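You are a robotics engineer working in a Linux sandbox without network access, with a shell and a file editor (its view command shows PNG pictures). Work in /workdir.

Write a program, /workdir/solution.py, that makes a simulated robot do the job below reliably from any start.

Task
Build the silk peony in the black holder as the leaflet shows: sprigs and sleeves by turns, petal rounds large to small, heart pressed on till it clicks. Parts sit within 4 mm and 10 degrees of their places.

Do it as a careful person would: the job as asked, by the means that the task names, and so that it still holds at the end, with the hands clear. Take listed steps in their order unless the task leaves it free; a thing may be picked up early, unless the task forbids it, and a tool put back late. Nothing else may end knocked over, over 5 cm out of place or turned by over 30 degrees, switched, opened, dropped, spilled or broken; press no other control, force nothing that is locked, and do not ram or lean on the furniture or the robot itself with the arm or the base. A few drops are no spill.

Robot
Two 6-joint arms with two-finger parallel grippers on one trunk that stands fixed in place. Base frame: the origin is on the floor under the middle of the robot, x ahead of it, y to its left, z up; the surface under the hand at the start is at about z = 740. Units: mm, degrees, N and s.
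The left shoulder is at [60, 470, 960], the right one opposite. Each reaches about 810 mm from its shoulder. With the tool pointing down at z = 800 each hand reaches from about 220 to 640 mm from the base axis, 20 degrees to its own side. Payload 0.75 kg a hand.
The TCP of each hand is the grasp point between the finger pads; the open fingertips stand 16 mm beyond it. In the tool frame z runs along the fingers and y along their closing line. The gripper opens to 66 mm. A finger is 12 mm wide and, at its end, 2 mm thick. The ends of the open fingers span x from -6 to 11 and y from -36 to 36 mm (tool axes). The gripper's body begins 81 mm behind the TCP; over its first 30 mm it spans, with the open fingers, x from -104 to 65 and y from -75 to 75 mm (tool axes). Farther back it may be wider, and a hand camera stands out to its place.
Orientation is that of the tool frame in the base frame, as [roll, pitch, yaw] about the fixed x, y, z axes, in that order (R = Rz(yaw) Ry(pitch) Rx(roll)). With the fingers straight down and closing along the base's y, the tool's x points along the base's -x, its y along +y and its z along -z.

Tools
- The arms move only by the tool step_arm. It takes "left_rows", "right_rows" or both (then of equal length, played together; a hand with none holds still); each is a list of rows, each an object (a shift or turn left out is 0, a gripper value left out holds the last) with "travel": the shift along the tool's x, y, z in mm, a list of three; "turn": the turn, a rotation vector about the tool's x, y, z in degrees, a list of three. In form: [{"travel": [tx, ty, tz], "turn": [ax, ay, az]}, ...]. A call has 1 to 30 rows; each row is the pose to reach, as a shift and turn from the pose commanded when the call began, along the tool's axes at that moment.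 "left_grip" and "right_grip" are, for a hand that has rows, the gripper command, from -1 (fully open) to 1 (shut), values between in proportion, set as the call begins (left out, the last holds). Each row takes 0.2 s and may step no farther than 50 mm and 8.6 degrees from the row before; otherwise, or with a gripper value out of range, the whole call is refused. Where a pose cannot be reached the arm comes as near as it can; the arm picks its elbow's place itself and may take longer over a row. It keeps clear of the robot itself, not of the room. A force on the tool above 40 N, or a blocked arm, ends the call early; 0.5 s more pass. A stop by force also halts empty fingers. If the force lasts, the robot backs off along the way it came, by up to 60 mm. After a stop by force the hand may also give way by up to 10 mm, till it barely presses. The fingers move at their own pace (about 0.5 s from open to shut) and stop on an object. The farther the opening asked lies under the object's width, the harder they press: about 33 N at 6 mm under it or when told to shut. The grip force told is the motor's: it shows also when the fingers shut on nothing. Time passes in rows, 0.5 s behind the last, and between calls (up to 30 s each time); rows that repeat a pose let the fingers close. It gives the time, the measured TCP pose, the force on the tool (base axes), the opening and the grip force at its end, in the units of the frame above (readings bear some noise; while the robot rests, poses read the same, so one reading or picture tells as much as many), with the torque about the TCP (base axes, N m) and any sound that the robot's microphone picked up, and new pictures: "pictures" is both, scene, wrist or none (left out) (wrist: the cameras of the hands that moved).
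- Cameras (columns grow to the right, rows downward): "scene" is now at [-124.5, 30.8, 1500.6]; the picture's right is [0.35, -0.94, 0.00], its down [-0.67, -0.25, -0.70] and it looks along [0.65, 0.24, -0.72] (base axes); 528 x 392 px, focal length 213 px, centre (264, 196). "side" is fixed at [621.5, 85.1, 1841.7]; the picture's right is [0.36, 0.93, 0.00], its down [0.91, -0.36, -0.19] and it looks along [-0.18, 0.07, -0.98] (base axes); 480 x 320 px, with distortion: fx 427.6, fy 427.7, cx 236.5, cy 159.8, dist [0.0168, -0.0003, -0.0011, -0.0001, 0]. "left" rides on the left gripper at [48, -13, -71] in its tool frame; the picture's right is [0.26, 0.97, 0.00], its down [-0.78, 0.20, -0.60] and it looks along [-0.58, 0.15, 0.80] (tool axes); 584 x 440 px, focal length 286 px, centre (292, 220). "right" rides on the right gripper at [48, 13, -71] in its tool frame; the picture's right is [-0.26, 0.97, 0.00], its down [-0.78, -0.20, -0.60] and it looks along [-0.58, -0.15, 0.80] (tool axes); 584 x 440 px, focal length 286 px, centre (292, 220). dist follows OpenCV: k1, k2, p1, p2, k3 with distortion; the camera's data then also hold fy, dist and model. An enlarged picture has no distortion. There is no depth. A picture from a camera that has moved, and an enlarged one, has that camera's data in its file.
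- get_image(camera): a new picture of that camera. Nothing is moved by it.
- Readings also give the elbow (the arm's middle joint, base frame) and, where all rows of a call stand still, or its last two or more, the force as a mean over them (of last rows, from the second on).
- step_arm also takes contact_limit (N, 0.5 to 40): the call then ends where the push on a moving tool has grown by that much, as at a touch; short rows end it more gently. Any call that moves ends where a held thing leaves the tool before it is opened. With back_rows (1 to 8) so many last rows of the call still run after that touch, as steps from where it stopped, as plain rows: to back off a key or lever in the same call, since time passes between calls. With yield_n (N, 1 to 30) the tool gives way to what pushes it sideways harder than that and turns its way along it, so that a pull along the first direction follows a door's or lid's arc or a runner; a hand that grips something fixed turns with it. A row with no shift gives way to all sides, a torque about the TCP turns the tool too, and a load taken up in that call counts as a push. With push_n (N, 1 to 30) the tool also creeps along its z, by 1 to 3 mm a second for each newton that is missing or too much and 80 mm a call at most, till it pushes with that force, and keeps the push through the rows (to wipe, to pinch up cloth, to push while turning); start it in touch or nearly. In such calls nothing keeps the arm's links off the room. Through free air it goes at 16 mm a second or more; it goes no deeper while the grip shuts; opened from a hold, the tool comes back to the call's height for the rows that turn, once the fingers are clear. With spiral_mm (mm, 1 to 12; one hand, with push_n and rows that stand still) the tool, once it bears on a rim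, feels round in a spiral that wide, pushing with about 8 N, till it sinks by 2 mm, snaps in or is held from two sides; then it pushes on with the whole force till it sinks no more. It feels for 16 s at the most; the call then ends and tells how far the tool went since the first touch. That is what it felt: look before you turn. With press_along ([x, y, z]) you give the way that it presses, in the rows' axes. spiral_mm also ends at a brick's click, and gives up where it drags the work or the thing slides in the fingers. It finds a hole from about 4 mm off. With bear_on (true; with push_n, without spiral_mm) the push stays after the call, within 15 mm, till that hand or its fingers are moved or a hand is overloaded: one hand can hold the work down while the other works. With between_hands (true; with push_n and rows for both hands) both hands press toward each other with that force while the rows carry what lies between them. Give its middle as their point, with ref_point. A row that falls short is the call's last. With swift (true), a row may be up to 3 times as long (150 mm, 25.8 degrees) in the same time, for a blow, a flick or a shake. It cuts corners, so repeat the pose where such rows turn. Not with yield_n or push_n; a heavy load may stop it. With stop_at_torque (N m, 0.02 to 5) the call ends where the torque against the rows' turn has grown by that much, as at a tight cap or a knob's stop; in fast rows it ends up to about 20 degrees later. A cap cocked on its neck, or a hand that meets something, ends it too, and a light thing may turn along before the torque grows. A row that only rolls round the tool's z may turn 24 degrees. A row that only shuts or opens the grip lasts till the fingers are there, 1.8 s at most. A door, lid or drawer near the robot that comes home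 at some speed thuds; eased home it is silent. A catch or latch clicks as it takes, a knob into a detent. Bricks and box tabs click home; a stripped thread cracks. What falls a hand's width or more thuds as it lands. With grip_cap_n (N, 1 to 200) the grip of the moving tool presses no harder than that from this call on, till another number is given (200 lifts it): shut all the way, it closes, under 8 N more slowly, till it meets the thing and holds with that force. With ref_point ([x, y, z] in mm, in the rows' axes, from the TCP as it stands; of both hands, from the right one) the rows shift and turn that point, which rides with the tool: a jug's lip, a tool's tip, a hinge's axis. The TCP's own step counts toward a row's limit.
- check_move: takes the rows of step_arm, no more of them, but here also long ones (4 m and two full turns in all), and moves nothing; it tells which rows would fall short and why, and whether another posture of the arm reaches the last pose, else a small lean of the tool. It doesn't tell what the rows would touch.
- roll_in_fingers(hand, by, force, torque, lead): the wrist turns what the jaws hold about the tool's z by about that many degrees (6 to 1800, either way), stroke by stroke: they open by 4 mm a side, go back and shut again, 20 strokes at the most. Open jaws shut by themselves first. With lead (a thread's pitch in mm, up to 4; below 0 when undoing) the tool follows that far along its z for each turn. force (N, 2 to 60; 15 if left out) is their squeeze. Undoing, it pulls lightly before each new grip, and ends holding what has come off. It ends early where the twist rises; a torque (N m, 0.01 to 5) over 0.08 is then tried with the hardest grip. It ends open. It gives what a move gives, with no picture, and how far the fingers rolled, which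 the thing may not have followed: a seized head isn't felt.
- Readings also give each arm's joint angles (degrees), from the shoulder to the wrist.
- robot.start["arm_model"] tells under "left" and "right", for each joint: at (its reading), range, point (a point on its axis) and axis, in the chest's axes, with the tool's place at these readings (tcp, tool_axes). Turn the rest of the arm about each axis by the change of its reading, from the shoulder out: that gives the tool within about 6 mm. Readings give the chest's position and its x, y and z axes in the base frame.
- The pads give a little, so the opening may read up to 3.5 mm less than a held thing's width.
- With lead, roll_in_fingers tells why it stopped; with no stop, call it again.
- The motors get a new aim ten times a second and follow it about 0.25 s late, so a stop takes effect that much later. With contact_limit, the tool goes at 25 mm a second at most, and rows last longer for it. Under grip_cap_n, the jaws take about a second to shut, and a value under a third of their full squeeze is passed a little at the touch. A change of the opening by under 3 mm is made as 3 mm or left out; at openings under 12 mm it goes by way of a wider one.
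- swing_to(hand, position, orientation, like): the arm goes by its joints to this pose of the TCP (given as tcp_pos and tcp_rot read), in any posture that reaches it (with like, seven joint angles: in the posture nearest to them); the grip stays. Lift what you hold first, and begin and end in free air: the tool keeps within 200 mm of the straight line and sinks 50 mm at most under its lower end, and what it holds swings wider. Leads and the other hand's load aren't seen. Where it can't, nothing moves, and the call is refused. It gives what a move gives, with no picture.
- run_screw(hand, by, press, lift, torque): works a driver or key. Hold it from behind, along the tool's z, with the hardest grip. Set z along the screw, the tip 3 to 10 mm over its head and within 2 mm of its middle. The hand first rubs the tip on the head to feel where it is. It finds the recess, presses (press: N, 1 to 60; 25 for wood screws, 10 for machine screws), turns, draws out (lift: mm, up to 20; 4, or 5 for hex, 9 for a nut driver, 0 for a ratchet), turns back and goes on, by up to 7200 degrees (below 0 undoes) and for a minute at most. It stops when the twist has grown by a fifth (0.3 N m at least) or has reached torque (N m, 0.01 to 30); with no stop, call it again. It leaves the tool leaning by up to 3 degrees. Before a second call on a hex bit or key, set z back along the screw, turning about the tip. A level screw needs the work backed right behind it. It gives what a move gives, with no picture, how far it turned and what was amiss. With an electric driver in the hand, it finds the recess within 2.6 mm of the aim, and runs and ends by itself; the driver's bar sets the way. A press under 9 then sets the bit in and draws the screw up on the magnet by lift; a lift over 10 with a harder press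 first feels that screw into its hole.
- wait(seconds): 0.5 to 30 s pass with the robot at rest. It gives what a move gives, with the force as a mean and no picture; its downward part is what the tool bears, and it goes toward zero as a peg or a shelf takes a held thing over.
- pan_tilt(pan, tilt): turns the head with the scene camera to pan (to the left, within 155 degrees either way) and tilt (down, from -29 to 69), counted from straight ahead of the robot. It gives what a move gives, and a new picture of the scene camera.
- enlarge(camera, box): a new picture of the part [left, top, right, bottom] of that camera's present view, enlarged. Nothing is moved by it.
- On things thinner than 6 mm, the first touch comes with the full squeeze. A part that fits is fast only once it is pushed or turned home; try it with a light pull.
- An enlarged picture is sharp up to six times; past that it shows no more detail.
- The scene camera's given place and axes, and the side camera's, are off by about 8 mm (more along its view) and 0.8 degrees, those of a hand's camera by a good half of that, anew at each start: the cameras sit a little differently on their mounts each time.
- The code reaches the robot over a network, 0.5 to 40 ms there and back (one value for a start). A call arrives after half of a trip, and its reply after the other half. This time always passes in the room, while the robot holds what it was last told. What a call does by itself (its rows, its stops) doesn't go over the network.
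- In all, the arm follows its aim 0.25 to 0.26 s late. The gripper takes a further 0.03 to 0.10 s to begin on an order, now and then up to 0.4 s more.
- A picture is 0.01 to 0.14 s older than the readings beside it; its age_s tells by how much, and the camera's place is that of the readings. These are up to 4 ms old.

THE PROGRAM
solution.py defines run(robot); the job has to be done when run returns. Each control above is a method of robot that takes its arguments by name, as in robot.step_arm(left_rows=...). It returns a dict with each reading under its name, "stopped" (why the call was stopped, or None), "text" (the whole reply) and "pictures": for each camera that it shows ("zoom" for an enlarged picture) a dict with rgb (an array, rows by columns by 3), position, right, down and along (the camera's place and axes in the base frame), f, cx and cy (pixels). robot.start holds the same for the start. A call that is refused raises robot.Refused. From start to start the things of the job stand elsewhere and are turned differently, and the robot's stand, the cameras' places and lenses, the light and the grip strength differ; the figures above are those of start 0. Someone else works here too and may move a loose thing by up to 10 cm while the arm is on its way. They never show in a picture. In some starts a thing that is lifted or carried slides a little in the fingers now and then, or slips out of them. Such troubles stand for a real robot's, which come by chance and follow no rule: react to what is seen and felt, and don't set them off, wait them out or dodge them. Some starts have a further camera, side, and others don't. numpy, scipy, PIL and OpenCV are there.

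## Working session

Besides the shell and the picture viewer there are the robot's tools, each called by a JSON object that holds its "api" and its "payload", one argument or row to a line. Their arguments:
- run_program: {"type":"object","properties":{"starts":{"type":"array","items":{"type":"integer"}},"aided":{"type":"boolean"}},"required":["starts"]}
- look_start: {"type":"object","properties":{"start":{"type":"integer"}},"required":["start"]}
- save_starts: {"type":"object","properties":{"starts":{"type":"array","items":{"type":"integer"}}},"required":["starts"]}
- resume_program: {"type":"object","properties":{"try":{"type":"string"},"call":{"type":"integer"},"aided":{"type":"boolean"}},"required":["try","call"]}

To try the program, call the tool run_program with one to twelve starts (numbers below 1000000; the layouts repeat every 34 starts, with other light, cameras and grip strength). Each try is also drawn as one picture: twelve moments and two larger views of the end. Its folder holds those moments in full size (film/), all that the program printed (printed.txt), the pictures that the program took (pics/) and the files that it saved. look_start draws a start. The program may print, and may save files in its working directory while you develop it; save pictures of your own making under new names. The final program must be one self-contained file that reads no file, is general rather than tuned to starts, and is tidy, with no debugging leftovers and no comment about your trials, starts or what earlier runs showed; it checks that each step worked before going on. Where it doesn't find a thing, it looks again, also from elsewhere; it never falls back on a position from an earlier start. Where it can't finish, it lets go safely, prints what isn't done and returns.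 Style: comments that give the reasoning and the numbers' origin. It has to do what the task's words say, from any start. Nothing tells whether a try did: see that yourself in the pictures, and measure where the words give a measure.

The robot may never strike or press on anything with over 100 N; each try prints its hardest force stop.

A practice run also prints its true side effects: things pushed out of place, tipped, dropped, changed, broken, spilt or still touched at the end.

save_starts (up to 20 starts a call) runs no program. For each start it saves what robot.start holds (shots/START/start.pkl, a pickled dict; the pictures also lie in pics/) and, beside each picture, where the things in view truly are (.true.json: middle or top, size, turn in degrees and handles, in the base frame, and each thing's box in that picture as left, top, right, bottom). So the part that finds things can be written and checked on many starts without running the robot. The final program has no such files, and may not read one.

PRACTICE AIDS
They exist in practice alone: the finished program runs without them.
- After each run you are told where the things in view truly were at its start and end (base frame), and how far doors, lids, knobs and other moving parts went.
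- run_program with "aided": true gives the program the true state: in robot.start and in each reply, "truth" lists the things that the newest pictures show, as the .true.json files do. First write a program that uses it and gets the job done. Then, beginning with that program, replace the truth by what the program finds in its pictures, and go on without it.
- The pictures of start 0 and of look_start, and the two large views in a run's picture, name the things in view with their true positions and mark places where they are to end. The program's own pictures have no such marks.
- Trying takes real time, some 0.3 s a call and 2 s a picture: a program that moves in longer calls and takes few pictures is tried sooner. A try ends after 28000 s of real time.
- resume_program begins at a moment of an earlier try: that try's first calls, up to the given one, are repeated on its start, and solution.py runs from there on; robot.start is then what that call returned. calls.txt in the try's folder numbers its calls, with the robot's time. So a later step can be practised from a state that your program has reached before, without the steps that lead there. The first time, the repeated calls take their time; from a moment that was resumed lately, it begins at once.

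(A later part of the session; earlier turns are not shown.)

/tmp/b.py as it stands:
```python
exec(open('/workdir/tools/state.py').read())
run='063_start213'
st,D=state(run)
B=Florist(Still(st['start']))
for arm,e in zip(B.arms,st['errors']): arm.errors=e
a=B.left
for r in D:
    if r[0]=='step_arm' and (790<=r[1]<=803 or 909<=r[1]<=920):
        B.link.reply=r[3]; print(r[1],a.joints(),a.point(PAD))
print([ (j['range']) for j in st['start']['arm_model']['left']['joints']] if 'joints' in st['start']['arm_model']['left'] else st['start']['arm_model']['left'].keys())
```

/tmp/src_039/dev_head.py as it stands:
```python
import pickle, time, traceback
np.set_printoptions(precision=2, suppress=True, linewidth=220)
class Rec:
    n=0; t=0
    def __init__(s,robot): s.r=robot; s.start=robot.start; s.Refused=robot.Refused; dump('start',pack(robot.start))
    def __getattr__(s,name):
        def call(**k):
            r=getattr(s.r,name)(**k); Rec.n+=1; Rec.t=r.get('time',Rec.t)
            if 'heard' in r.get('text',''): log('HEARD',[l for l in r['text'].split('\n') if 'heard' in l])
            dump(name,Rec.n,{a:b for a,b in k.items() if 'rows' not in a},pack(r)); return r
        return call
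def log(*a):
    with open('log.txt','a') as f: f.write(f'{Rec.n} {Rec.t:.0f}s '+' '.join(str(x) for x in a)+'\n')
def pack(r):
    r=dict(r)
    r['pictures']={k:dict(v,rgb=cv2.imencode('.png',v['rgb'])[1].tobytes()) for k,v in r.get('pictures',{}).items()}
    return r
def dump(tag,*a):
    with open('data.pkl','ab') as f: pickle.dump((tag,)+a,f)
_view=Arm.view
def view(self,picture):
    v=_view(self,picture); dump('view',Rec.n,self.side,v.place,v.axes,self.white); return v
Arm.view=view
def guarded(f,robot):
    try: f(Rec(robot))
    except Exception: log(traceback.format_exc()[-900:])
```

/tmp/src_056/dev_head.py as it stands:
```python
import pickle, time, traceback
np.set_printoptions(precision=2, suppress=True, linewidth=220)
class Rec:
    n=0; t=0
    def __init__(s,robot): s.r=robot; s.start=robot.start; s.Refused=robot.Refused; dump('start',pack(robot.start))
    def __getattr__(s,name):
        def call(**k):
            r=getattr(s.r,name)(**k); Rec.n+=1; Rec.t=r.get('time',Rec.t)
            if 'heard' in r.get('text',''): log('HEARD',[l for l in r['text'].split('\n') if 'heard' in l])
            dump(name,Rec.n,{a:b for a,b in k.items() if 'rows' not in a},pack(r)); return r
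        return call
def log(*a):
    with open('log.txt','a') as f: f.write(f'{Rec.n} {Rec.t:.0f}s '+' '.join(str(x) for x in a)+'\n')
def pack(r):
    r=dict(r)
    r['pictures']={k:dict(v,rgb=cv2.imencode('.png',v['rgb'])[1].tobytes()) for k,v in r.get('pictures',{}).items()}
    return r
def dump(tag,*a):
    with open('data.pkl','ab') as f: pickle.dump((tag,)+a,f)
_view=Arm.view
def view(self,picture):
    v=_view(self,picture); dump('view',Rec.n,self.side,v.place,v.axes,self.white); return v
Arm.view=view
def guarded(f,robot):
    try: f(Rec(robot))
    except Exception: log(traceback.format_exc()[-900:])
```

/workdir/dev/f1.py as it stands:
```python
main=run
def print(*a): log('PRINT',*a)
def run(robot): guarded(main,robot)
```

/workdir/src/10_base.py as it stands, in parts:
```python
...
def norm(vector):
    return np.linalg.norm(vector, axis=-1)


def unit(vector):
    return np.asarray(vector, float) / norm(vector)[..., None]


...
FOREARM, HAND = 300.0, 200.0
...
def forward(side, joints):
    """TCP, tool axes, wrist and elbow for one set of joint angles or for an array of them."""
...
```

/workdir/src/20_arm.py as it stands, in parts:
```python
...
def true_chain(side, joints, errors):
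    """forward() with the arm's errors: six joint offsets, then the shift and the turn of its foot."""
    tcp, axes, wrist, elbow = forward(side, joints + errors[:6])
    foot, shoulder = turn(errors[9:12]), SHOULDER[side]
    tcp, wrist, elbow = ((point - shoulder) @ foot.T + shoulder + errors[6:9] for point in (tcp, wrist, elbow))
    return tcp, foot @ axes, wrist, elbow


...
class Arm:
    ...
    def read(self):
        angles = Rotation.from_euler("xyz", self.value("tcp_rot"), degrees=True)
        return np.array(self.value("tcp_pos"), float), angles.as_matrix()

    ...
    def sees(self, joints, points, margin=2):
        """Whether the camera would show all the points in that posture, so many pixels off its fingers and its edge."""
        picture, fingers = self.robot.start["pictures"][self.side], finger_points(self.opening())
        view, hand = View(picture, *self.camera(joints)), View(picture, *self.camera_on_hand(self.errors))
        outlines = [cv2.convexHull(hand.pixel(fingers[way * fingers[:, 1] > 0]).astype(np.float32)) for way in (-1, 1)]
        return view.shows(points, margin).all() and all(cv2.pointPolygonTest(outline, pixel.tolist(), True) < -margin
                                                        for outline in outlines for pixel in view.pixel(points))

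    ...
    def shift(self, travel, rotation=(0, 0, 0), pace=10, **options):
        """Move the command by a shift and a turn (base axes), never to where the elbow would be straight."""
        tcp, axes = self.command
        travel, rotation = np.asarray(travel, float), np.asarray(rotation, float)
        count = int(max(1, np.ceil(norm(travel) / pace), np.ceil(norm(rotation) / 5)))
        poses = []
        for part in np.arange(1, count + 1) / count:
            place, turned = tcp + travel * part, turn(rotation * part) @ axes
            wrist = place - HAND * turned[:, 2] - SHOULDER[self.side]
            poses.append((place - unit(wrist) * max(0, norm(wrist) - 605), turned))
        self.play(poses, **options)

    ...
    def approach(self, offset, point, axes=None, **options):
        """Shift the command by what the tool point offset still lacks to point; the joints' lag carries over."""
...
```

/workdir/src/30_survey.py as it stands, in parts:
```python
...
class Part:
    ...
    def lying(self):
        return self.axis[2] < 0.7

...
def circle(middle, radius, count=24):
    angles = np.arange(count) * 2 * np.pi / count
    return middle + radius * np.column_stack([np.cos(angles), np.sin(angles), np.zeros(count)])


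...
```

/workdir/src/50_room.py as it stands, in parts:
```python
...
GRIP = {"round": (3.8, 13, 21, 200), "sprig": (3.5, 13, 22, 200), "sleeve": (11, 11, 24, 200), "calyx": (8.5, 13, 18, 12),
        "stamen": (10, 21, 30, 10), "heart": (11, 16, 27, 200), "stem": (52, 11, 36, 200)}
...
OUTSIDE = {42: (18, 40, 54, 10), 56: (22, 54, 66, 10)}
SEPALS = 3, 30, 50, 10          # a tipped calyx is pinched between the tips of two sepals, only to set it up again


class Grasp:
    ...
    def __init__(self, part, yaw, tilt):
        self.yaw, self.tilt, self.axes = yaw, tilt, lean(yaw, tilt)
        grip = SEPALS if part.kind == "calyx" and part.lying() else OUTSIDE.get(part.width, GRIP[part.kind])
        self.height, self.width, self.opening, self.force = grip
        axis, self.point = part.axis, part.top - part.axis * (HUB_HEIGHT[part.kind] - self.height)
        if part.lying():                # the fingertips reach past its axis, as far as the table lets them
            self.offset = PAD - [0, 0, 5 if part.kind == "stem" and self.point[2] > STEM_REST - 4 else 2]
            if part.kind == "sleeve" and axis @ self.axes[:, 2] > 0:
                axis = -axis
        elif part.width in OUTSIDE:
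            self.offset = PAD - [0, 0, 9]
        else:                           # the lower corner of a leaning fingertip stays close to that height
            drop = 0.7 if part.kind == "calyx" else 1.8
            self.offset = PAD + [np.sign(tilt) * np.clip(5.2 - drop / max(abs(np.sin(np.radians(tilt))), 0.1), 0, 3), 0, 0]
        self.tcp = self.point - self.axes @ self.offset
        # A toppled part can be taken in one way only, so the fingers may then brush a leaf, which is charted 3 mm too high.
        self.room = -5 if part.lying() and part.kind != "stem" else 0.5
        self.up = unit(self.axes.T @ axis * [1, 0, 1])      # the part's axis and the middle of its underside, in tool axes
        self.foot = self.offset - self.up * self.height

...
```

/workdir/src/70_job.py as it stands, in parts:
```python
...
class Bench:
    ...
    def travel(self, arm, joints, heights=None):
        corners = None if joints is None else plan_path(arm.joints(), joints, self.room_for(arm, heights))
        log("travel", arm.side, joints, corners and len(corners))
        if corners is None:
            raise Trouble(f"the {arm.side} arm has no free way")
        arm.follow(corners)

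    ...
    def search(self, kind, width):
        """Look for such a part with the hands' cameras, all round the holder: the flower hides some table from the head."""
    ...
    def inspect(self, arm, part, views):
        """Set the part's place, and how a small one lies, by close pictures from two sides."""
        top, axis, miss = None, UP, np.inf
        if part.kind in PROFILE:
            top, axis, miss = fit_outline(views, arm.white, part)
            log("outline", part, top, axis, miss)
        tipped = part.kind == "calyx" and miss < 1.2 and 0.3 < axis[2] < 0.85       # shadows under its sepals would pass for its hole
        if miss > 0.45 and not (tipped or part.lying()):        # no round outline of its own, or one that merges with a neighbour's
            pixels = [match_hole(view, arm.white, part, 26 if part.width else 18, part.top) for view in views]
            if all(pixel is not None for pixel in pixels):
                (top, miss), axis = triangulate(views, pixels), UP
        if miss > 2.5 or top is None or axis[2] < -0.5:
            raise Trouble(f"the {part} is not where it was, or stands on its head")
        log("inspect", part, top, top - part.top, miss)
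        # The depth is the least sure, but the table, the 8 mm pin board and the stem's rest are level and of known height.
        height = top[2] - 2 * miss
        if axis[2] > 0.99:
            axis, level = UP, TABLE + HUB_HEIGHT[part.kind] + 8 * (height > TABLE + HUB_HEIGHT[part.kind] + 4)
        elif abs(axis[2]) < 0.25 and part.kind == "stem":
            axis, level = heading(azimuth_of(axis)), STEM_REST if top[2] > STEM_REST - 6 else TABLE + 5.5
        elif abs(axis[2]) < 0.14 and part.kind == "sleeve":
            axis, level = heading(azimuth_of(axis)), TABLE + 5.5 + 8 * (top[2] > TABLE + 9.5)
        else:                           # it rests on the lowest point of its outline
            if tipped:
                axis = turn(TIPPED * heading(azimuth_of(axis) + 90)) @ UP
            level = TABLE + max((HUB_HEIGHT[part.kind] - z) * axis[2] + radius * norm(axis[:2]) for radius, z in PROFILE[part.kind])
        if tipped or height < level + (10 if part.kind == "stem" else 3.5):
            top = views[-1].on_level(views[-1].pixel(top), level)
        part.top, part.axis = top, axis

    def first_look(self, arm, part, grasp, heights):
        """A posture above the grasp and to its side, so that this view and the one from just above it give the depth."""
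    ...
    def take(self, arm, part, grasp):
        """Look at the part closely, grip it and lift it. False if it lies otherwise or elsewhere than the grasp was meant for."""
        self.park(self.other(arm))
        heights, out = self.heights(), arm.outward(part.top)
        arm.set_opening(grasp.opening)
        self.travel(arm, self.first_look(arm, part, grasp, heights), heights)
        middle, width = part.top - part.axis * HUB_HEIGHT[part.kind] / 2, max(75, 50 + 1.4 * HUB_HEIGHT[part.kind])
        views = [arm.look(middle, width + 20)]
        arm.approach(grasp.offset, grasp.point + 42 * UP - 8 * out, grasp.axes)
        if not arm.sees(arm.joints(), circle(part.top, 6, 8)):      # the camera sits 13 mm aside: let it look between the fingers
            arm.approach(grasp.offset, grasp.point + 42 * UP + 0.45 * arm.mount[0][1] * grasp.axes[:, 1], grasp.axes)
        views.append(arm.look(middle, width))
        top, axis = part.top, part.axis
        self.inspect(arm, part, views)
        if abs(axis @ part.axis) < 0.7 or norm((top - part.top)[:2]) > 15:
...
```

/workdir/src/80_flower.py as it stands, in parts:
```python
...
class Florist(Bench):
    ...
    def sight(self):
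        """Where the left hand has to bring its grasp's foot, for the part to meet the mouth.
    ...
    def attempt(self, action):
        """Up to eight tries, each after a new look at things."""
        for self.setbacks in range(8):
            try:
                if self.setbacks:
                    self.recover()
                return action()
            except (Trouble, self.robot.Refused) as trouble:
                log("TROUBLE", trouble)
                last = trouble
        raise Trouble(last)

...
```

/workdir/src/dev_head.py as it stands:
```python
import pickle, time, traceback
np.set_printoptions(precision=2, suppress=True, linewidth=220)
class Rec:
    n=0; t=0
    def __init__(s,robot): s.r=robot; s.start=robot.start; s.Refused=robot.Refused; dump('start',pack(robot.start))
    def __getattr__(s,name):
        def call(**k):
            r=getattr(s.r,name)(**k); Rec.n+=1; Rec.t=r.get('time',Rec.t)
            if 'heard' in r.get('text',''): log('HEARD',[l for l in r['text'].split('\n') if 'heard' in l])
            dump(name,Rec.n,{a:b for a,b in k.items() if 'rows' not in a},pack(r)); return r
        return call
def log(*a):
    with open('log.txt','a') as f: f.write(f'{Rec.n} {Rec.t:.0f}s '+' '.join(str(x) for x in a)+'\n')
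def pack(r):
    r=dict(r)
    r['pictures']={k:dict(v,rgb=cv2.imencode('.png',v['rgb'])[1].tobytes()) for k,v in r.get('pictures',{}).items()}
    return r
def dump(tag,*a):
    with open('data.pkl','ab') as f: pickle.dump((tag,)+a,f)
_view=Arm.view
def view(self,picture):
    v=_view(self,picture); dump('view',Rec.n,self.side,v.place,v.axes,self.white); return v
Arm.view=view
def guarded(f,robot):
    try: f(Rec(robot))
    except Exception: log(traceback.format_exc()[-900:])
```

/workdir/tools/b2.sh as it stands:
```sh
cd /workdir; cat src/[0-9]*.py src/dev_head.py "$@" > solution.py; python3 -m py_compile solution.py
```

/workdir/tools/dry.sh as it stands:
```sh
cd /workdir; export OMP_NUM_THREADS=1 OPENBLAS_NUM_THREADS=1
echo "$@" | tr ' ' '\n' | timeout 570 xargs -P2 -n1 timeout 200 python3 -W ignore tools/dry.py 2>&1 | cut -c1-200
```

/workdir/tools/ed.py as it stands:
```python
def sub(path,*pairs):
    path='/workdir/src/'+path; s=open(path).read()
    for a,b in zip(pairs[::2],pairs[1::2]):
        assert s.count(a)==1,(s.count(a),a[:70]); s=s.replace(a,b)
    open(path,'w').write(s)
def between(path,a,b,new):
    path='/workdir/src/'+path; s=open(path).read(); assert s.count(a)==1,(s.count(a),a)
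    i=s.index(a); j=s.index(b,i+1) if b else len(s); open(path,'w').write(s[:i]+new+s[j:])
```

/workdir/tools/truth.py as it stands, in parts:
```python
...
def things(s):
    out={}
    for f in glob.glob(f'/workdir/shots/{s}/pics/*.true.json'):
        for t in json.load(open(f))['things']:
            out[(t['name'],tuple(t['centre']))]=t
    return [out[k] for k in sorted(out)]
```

```bash
cd /workdir; python3 - <<'E'
exec(open('tools/ed.py').read())
sub('70_job.py','''        height = top[2] - 2 * miss
''','''        height = top[2] - (6 if part.width else 2) * miss
''','''        self.travel(arm, self.first_look(arm, part, grasp, heights), heights)
''','''        self.travel(arm, joints := self.first_look(arm, part, grasp, heights), heights)
        if not arm.sees(arm.joints(), circle(part.top, 12, 8)):     # a rising arm ends up to 35 mm low
            log("sagged", arm.approach(np.zeros(3), *true_chain(arm.side, joints, arm.errors)[:2]), arm.sees(arm.joints(), circle(part.top, 12, 8)))
''')
sub('50_room.py','''SEPALS = 3, 30, 50, 10          # a tipped calyx is pinched between the tips of two sepals, only to set it up again
''','''# A tipped calyx is pinched by its sepals, only to set it up again. Fingers across a lying stamen ring must leave its hub in sight.
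TOPPLED = {"calyx": (3, 30, 50, 10), "stamen": (13, 21, 30, 10)}
''','''        grip = SEPALS if part.kind == "calyx" and part.lying() else OUTSIDE.get(part.width, GRIP[part.kind])
''','''        grip = TOPPLED[part.kind] if part.kind in TOPPLED and part.lying() else OUTSIDE.get(part.width, GRIP[part.kind])
''')
sub('20_arm.py','''        """Move the command by a shift and a turn (base axes), never to where the elbow would be straight."""''',
'''        """Move the command by a shift and a turn (base axes), short of a straight elbow and of the shoulder's stop at 70 degrees."""''',
'''            poses.append((place - unit(wrist) * max(0, norm(wrist) - 605), turned))
''','''            place = place - unit(wrist) * max(0, norm(wrist) - 605)
            joints = self.joints((place, turned))
            forearm = place - HAND * turned[:, 2] - forward(self.side, np.r_[joints[0], min(joints[1], 69.8), joints[2:]])[3]
            poses.append((place - forearm + FOREARM * unit(forearm), turned))
''')
sub('80_flower.py','''        """Up to eight tries, each after a new look at things."""
        for self.setbacks in range(8):''','''        """Up to twelve tries, each after a new look at things."""
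        for self.setbacks in range(12):''')
E
cat >> /tmp/b.py <<'E'
print(st['start']['arm_model']['left']['range'])
a.play=lambda poses,**k: print([ (p.round(2),a.joints((p,x)).round(2)) for p,x in poses])
a.command=a.read(); print(a.command[0]); a.shift([0,0,3]); a.shift([10,0,-15])
E
python3 /tmp/b.py | tail -4 | cut -c1-400
for r in 220 221; do sh tools/f.sh 063_start$r 570 700 "opened|survey|confirm|watch|press|enter|travel" 200 | grep -B4 -A6 "TROUBLE the calyx"; done; sh tools/f.sh 063_start210 160 230 "opened|survey|confirm|watch|press|enter|travel" 200;  sh tools/f.sh 063_start210 735 830 "opened|survey|confirm|watch|press|travel" 200; sh tools/f.sh 063_start214 1165 1200 "opened|survey|confirm|watch|travel" 200
```

```text
[[-175.0, 175.0], [-104.0, 70.0], [0.0, 0.0], [2.0, 178.0], [-175.0, 175.0], [-105.0, 126.0], [-175.0, 175.0]]
[775.6 533.  743.5]
[(array([775.6, 533. , 746.5]), array([-5.27, 68.05, 50.02,  4.04, 12.05, -0.18]))]
[(array([777.43, 532.71, 737.69]), array([-5.22, 69.8 , 48.19,  3.84, 12.14,  0.05])), (array([775.51, 532.09, 734.06]), array([-5.17, 69.8 , 48.98,  3.93, 11.35, -0.02]))]
644 932s outline calyx [307.25  12.89 762.87] [ 0.   -0.01 -1.  ] 0.8877310001428578
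644 932s inspect calyx [315.85   9.06 752.81] [-0.15  3.06  0.81] 0.013193248434505804
653 940s down [-2.6   2.84 -1.8 ] [-0.61 -0.56  0.15] [ 4.4  5.2  4.4  4.4  4.   6.7  7.3  8.1 12.9]
654 946s gripped calyx 17.8 -31.1134182330893 18 [-0.32 -0.   -0.95] [13.06  0.   24.19]
654 946s TROUBLE the calyx was not gripped
675 966s outline calyx [318.04   7.61 767.22] [0.01 0.01 1.  ] 0.8971286979389941
675 966s inspect calyx [327.7    2.94 752.43] [-2.47  0.78  0.43] 0.013643644463550372
685 975s down [-0.94  0.54 -1.12] [-1.31 -0.57 -0.55] [3.7 4.9 5.3 4.4 3.6 5.3 4.8 7.1 7.3 5.4]
686 976s gripped calyx 12.2 -29.99417202703735 24 [-0.43 -0.   -0.9 ] [10.06 -0.   22.93]
697 994s sight calyx mouth [-0.21 -0.06 -0.2 ] 0.27 end [-1.54 -0.79  0.1 ] 0.12
591 846s outline calyx [318.38  23.14 764.59] [0.01 0.02 1.  ] 0.8801004093644538
591 846s inspect calyx [323.84  10.81 751.15] [-1.16 -4.19 -0.85] 0.08185468087468839
600 854s down [-0.88 -0.06  0.43] [-0.44 -0.47 -0.23] [5.5 5.4 6.  6.4 5.5 6.5 3.9 2.4 3. ]
601 856s gripped calyx 0.0 -74.78272604261568 34 [-0.56  0.   -0.83] [ 8.97 -0.   21.75]
601 856s TROUBLE the calyx was not gripped
622 876s outline calyx [398.    45.09 760.82] [-0.05  0.03  1.  ] 0.7809044775468256
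622 876s inspect calyx [409.29  38.73 750.6 ] [-0.75 -0.93 -1.4 ] 0.013091111645738049
632 885s down [-2.12  1.12 -1.92] [-1.15 -0.76 -0.35] [5.  5.2 6.2 6.2 6.8 8.4 8.4 4.6 1.9 4. ]
633 887s gripped calyx 12.2 -35.87462291660544 40 [-0.66 -0.   -0.75] [12.36 -0.   21.97]
645 909s sight calyx mouth [ 0.22  0.1  -0.14] 0.16 end [-0.01  0.54  0.14] 0.05
666 931s above 13 [0.56 0.39 1.57]
161 229s down [ 0.3  -0.83  0.8 ] [ 0.71 -0.54  0.17] [3.5 3.8 5.1 4.4 4.  4.8 5.7 3.6 2.9]
162 230s gripped sprig 13.9 88.0 18 [-0.32 -0.   -0.95] [ 4.27 -0.   17.07]
170 241s down [-0.2  -0.   -0.64] [-0.25 -0.02 -0.25] [4.  3.9 4.6 3.1 4.3 4.1]
178 258s inspect sprig [342.14  33.3  748.35] [-0.86  0.3  -0.15] 0.041516284975337124
183 264s down [-2.82  2.01 -7.42] [-1.88 -1.38 -0.05] [-4.6  0.9  3.4  3.5 12.4]
184 265s gripped sprig 0.0 253.0 10 [-0.2   0.   -0.98] [ 8.02 -0.   25.96]
184 265s TROUBLE the sprig was not gripped
205 289s inspect sprig [359.65  27.46 748.05] [-1.35  0.46 -0.45] 0.028251915679819245
212 296s down [ 0.7  -0.12  0.54] [-1.25 -0.95 -0.07] [-2.9  0.   3.9  3.5  3.5  3.5  4.3]
213 297s gripped sprig 13.9 256.0 10 [-0.19  0.   -0.98] [ 4.45  0.   18.08]
224 316s sight sprig mouth [ 0.56 -1.65  1.25] 0.41 end [ 0.45 -1.99  1.21] 0.07
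740 1006s sight 112 mm petal round mouth [ 1.23 -1.19  1.6 ] 0.59 end [ 1.68 -1.92  1.3 ] 0.02
761 1028s above 13 [ 0.87  0.09 -0.09]
762 1028s enter [-0.7  -0.26 -0.6 ] [-2.6, 2.1, 1.0]
763 1029s enter [-2.32  0.86 -0.83] [2.8, -2.2, 6.2]
764 1030s enter [-2.55  1.   -0.17] [8.4, -6.8, 11.5]
765 1030s enter [ 0.18 -0.55 -0.1 ] [7.6, -5.6, 14.0]
766 1031s enter [ 0.04  0.3  -0.01] [5.1, -3.6, 12.7]
767 1033s TROUBLE the 112 mm petal round did not go in
792 1058s sight 112 mm petal round mouth [-0.27 -0.36  1.23] 0.44 end [ 1.44 -2.39  1.02] 0.05
808 1076s above 9 [ 0.35  0.13 -2.21]
809 1076s enter [-1.07  1.25 -2.74] [0.3, -1.3, 3.7]
810 1077s enter [-0.73  1.12 -0.03] [3.6, -4.1, 4.4]
811 1078s enter [-0.2   0.29  3.27] [3.9, -4.4, 3.2]
812 1079s enter [ 0.2  -0.43  6.27] [4.0, -5.5, 3.9]
817 1085s led 59.0 [ 0.62 -0.47 57.99]
826 1098s inspect 98 mm petal round [415.38 440.79 746.87] [ 0.74  1.07 -0.63] 0.14989132487145904
1168 1629s above 5 [-0.12 -0.3  -1.73]
1169 1629s enter [0.39 0.72 0.17] [7.4, -4.5, 4.7]
1170 1630s enter [ 1.57 -0.11  5.19] [8.5, -4.8, 2.9]
1170 1630s led -0.03999810188991404 [ 1.71 -0.67  5.19]
1171 1631s press [ 1.13 -0.55  1.59] [-12.5, 7.8, -3.6] 1 [-0.43 -0.49 -0.03]
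1172 1632s press [-0.23 -0.12  2.8 ] [-12.2, 8.4, -4.4] -1 [-0.32 -0.34  0.47]
1173 1632s press [ 0.09 -0.22  5.68] [-13.3, 10.5, -4.2] 0 [0.15 0.19 0.24]
1174 1633s press [-0.49  0.98  6.16] [2.7, -2.6, 4.9] -2 [-0.02 -0.05 -0.07]
1175 1634s press [-0.74  1.55  6.64] [-0.3, 0.8, 4.2] -4 [-0.13 -0.21 -0.27]
1176 1635s press [-2.39  1.79  7.09] [4.8, -3.3, 7.8] -6 [-0.42 -0.62 -0.18]
1177 1635s press [-1.67  0.39  7.19] [9.7, -5.5, 10.7] -9 [-0.24 -0.51  0.17]
1178 1636s press [-0.31 -0.01  7.34] [6.7, -5.5, 9.9] -11 [-0.27 -0.12  0.11]
1179 1637s press [ 0.75 -0.44  7.37] [-2.9, 2.2, 6.9] -14 [ 0.04  0.03 -0.17]
1180 1638s press [-0.01  0.12  7.15] [9.7, -6.5, 14.7] -16 [-0.07 -0.13 -0.27]
1181 1638s press [-0.69 -1.1   7.22] [0.2, 0.3, 10.3] -19 [-0.07 -0.26  0.28]
1182 1639s press [-0.48 -0.2   7.22] [2.8, -1.4, 13.9] -21 [-0.07 -0.26  0.28]
1183 1640s press [0.47 0.97 7.13] [-0.6, 0.6, 14.2] -24 [-0.2  -0.17 -0.03]
1184 1641s press [-0.08  1.53  7.22] [6.2, -5.5, 18.0] -26 [-0.32 -0.33 -0.13]
1185 1641s press [-0.4   0.61  7.42] [-5.5, 3.5, 13.4] -28 [-0.25 -0.37 -0.28]
1186 1642s press [-0.13  0.06  7.54] [-5.2, 3.3, 14.1] -31 [-0.2  -0.17  0.07]
1187 1643s press [-0.13  0.06  7.44] [-6.4, 4.0, 14.1] -33 [-0.2  -0.17  0.07]
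1188 1644s press [-0.11 -0.45  7.25] [-3.8, 2.9, 16.2] -36 [ 0.05 -0.1   0.08]
1189 1644s press [-0.31 -0.35  7.25] [-1.7, 0.8, 19.8] -38 [ 0.05 -0.1  -0.02]
1190 1645s press [-1.45 -0.06  7.41] [4.1, -2.3, 22.4] -41 [-0.11 -0.47  0.03]
1191 1646s HEARD ['heard: snap']
1191 1646s press [-0.99  0.82  8.01] [0.9, -0.1, 20.9] -43 [-0.32 -0.33  0.06]
1192 1649s HEARD ['heard: pop']
1192 1649s eased [0.35 0.34 6.63] [10.2, -6.2, 3.0] [-0.14 -0.21  0.02]
1197 1652s pulled [ 0.43  0.28 -1.77] -0.014087795765877986
1198 1652s TROUBLE the heart did not click
```

```bash
cd /workdir; python3 - <<'E'
import re,glob,numpy as np
for f in sorted(glob.glob('/workdir/runs/0[56][13568]_*/log.txt')):
    L=open(f).read().split('\n')
    for i,l in enumerate(L):
        if ' eased ' in l:
            P=[k for k in range(i) if ' press ' in L[k] or ' led ' in L[k]]
            led=max(k for k in P if ' led ' in L[k]); pr=[k for k in P if k>led]
            if not pr: continue
            v=lambda s:np.array(re.search(r'\[(.*?)\]',s)[1].split(),float)
            F=eval(re.findall(r'\[.*?\]',l)[1]); Fp=eval(re.findall(r'\[.*?\]',L[pr[-1]])[1])
            print(f[14:26],len(pr),'led',v(L[led])[2],'last',v(L[pr[-1]])[2],'move',(v(L[pr[-1]])-v(l)).round(1),'Fp',Fp[2],'F',F,'POP' if 'pop' in L[i-1] else '', '' if any('snap' in x for x in L[led:i]) else 'nosnap')
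E
```

```text
051_start103 17 led 6.71 last 8.96 move [-0.6 -0.3  6.9] Fp 22.6 F [-0.46]  Traceback (most recent call last):
  File "<stdin>", line 10, in <module>
  File "<string>", line 1
    [ 0.26  0.09 -0.  ]
      ^^^^^^^^^^^^^^
SyntaxError: invalid syntax. Perhaps you forgot a comma?
```

```bash
cd /workdir; cat > /tmp/ease.py <<'E'
import re,glob,sys,numpy as np
v=lambda s,k=0:np.array(re.findall(r'\[(.*?)\]',s)[k].replace(',',' ').split(),float)
for f in sorted(sum((glob.glob(f'/workdir/runs/{b}_*/log.txt') for b in sys.argv[1:]),[])):
    L=open(f).read().split('\n')
    for i,l in enumerate(L):
        if ' eased ' in l:
            P=[k for k in range(i) if ' press ' in L[k] or ' led ' in L[k]]
            led=max(k for k in P if ' led ' in L[k]); pr=[k for k in P if k>led]
            if not pr: continue
            print(f[14:26],len(pr),'led',v(L[led])[2],'last',v(L[pr[-1]])[2],'move',(v(L[pr[-1]])-v(l)).round(1),'Fp',v(L[pr[-1]],1)[2],'F',v(l,1),'POP' if 'pop' in L[i-1] else '', '' if any('snap' in x for x in L[led:i]) else 'nosnap')
E
python3 /tmp/ease.py 056 058 063
```

```text
Traceback (most recent call last):
  File "/tmp/ease.py", line 10, in <module>
    print(f[14:26],len(pr),'led',v(L[led])[2],'last',v(L[pr[-1]])[2],'move',(v(L[pr[-1]])-v(l)).round(1),'Fp',v(L[pr[-1]],1)[2],'F',v(l,1),'POP' if 'pop' in L[i-1] else '', '' if any('snap' in x for x in L[led:i]) else 'nosnap')
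                                                                                                                                    ~^^^^^
  File "/tmp/ease.py", line 2, in <lambda>
    v=lambda s,k=0:np.array(re.findall(r'\[(.*?)\]',s)[k].replace(',',' ').split(),float)
                            ~~~~~~~~~~~~~~~~~~~~~~~~~~^^^
IndexError: list index out of range
```

```bash
cd /workdir; sed -i "s/' eased ' in l:/'s eased ' in l:/; s/if ' press ' in L\[k\] or ' led ' in L\[k\]/if 's press ' in L[k] or 's led ' in L[k]/; s/if ' led ' in L\[k\])/if 's led ' in L[k])/" /tmp/ease.py; python3 /tmp/ease.py 058 063;  grep -h "s eased" runs/056*/log.txt | head -3; grep -l "heard: pop" runs/*/log.txt
```

```text
058_start156 22 led 4.85 last 8.14 move [-1.5  2.1  6.3] Fp 23.9 F [-4.3  3.8 -6.8]  
058_start164 20 led 7.15 last 8.36 move [-2.6  1.2  7.3] Fp 23.5 F [-17.1  10.9  -7.5]  
058_start166 5 led 4.15 last 8.44 move [-2.5  1.1  1.1] Fp 8.9 F [-6.   3.4 -1.7]  
058_start168 17 led 4.55 last 8.57 move [-2.8  3.4  6.4] Fp 15.7 F [-13.1  13.3  -5.8]  
058_start169 23 led 4.71 last 8.15 move [-0.8  1.2  0.8] Fp 21.6 F [ 8.6 -5.3 -0.8]  
058_start171 11 led 4.6 last 8.71 move [-1.6 -0.8  5.2] Fp 7.0 F [-2.8  1.5 -6.4]  
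058_start172 10 led 6.79 last 8.11 move [0.2 1.8 0.3] Fp 19.0 F [-5.6  6.4 -0.2]  
058_start173 6 led 4.45 last 8.03 move [-1.  -0.8  0.1] Fp 16.2 F [ 3.5 -3.2  3. ]  
058_start174 12 led 5.28 last 7.73 move [-1.6  2.1  1.5] Fp 15.7 F [-1.9  2.3 -0.9]  
058_start175 7 led 6.59 last 7.69 move [ 2.5  1.  -0.1] Fp 15.2 F [ 8.  -6.4  4.9]  
063_start210 7 led 7.0 last 8.28 move [0.7 0.2 0.3] Fp 12.6 F [ 8.7 -7.8  6.7]  
063_start211 16 led 6.83 last 8.73 move [-1.7 -0.3  2. ] Fp 20.0 F [ 14.2 -16.1   3. ]  
063_start212 11 led 6.58 last 7.88 move [-0.9 -0.1  0.2] Fp 22.7 F [ 0.7 -1.   1.1]  
063_start213 12 led 6.36 last 8.08 move [-2.5  1.1  0.4] Fp 15.9 F [ 3.1 -1.5 -1.3]  
063_start214 21 led 5.19 last 8.01 move [-1.3  0.5  1.4] Fp 20.9 F [10.2 -6.2  3. ] POP 
063_start214 14 led 6.08 last 8.19 move [-0.7  0.3  1.3] Fp 9.5 F [ 5.7 -3.6 -2.9]  
063_start215 18 led 4.53 last 7.42 move [-1.7  2.9 -0.2] Fp 15.1 F [-2.6  2.5 -3.9]  
063_start217 17 led 6.14 last 7.89 move [-2.1  2.2  0.4] Fp 19.3 F [ 11.  -11.    1.6]  
063_start218 16 led 6.41 last 8.1 move [1.1 1.  0.2] Fp 24.6 F [ 8.4 -9.3  6.1]  
063_start219 13 led 5.6 last 8.06 move [-1.5  1.7  7.1] Fp 15.5 F [-5.4  3.5 -7.5]  
063_start220 16 led 4.92 last 8.11 move [-1.4  2.3  2.9] Fp 7.8 F [ 2.7 -1.8 -4. ]  
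063_start221 20 led 4.52 last 7.93 move [-1.4  1.3  0.4] Fp 21.2 F [ 2.2 -3.2 -2.1]  
1297 1800s eased [ 0.62 -0.59 -0.  ] 0.010056039850560416
1139 1508s eased [-0.17  0.74 -1.07] 0.022178549190535468
1196 1642s eased [ 1.17 -0.06 -0.78] 0.018777241594022387
runs/056_start154/log.txt
runs/063_start214/log.txt
```

```bash
cd /workdir; sh tools/dry.sh 9 12 15 0 2>&1 | tail; sh tools/b2.sh dev/f1.py
```

```text
9 ok takes 23 draws 1 blocked ['70 mm'] troubles [] tilt>33: 2 30s
12 ok takes 24 draws 1 blocked ['70 mm'] troubles [] tilt>33: 3 36s
0 ok takes 25 draws 0 blocked ['42 mm', '70 mm'] troubles [] tilt>33: 3 41s
15 ok takes 25 draws 0 blocked ['sprig'] troubles [] tilt>33: 3 48s
```

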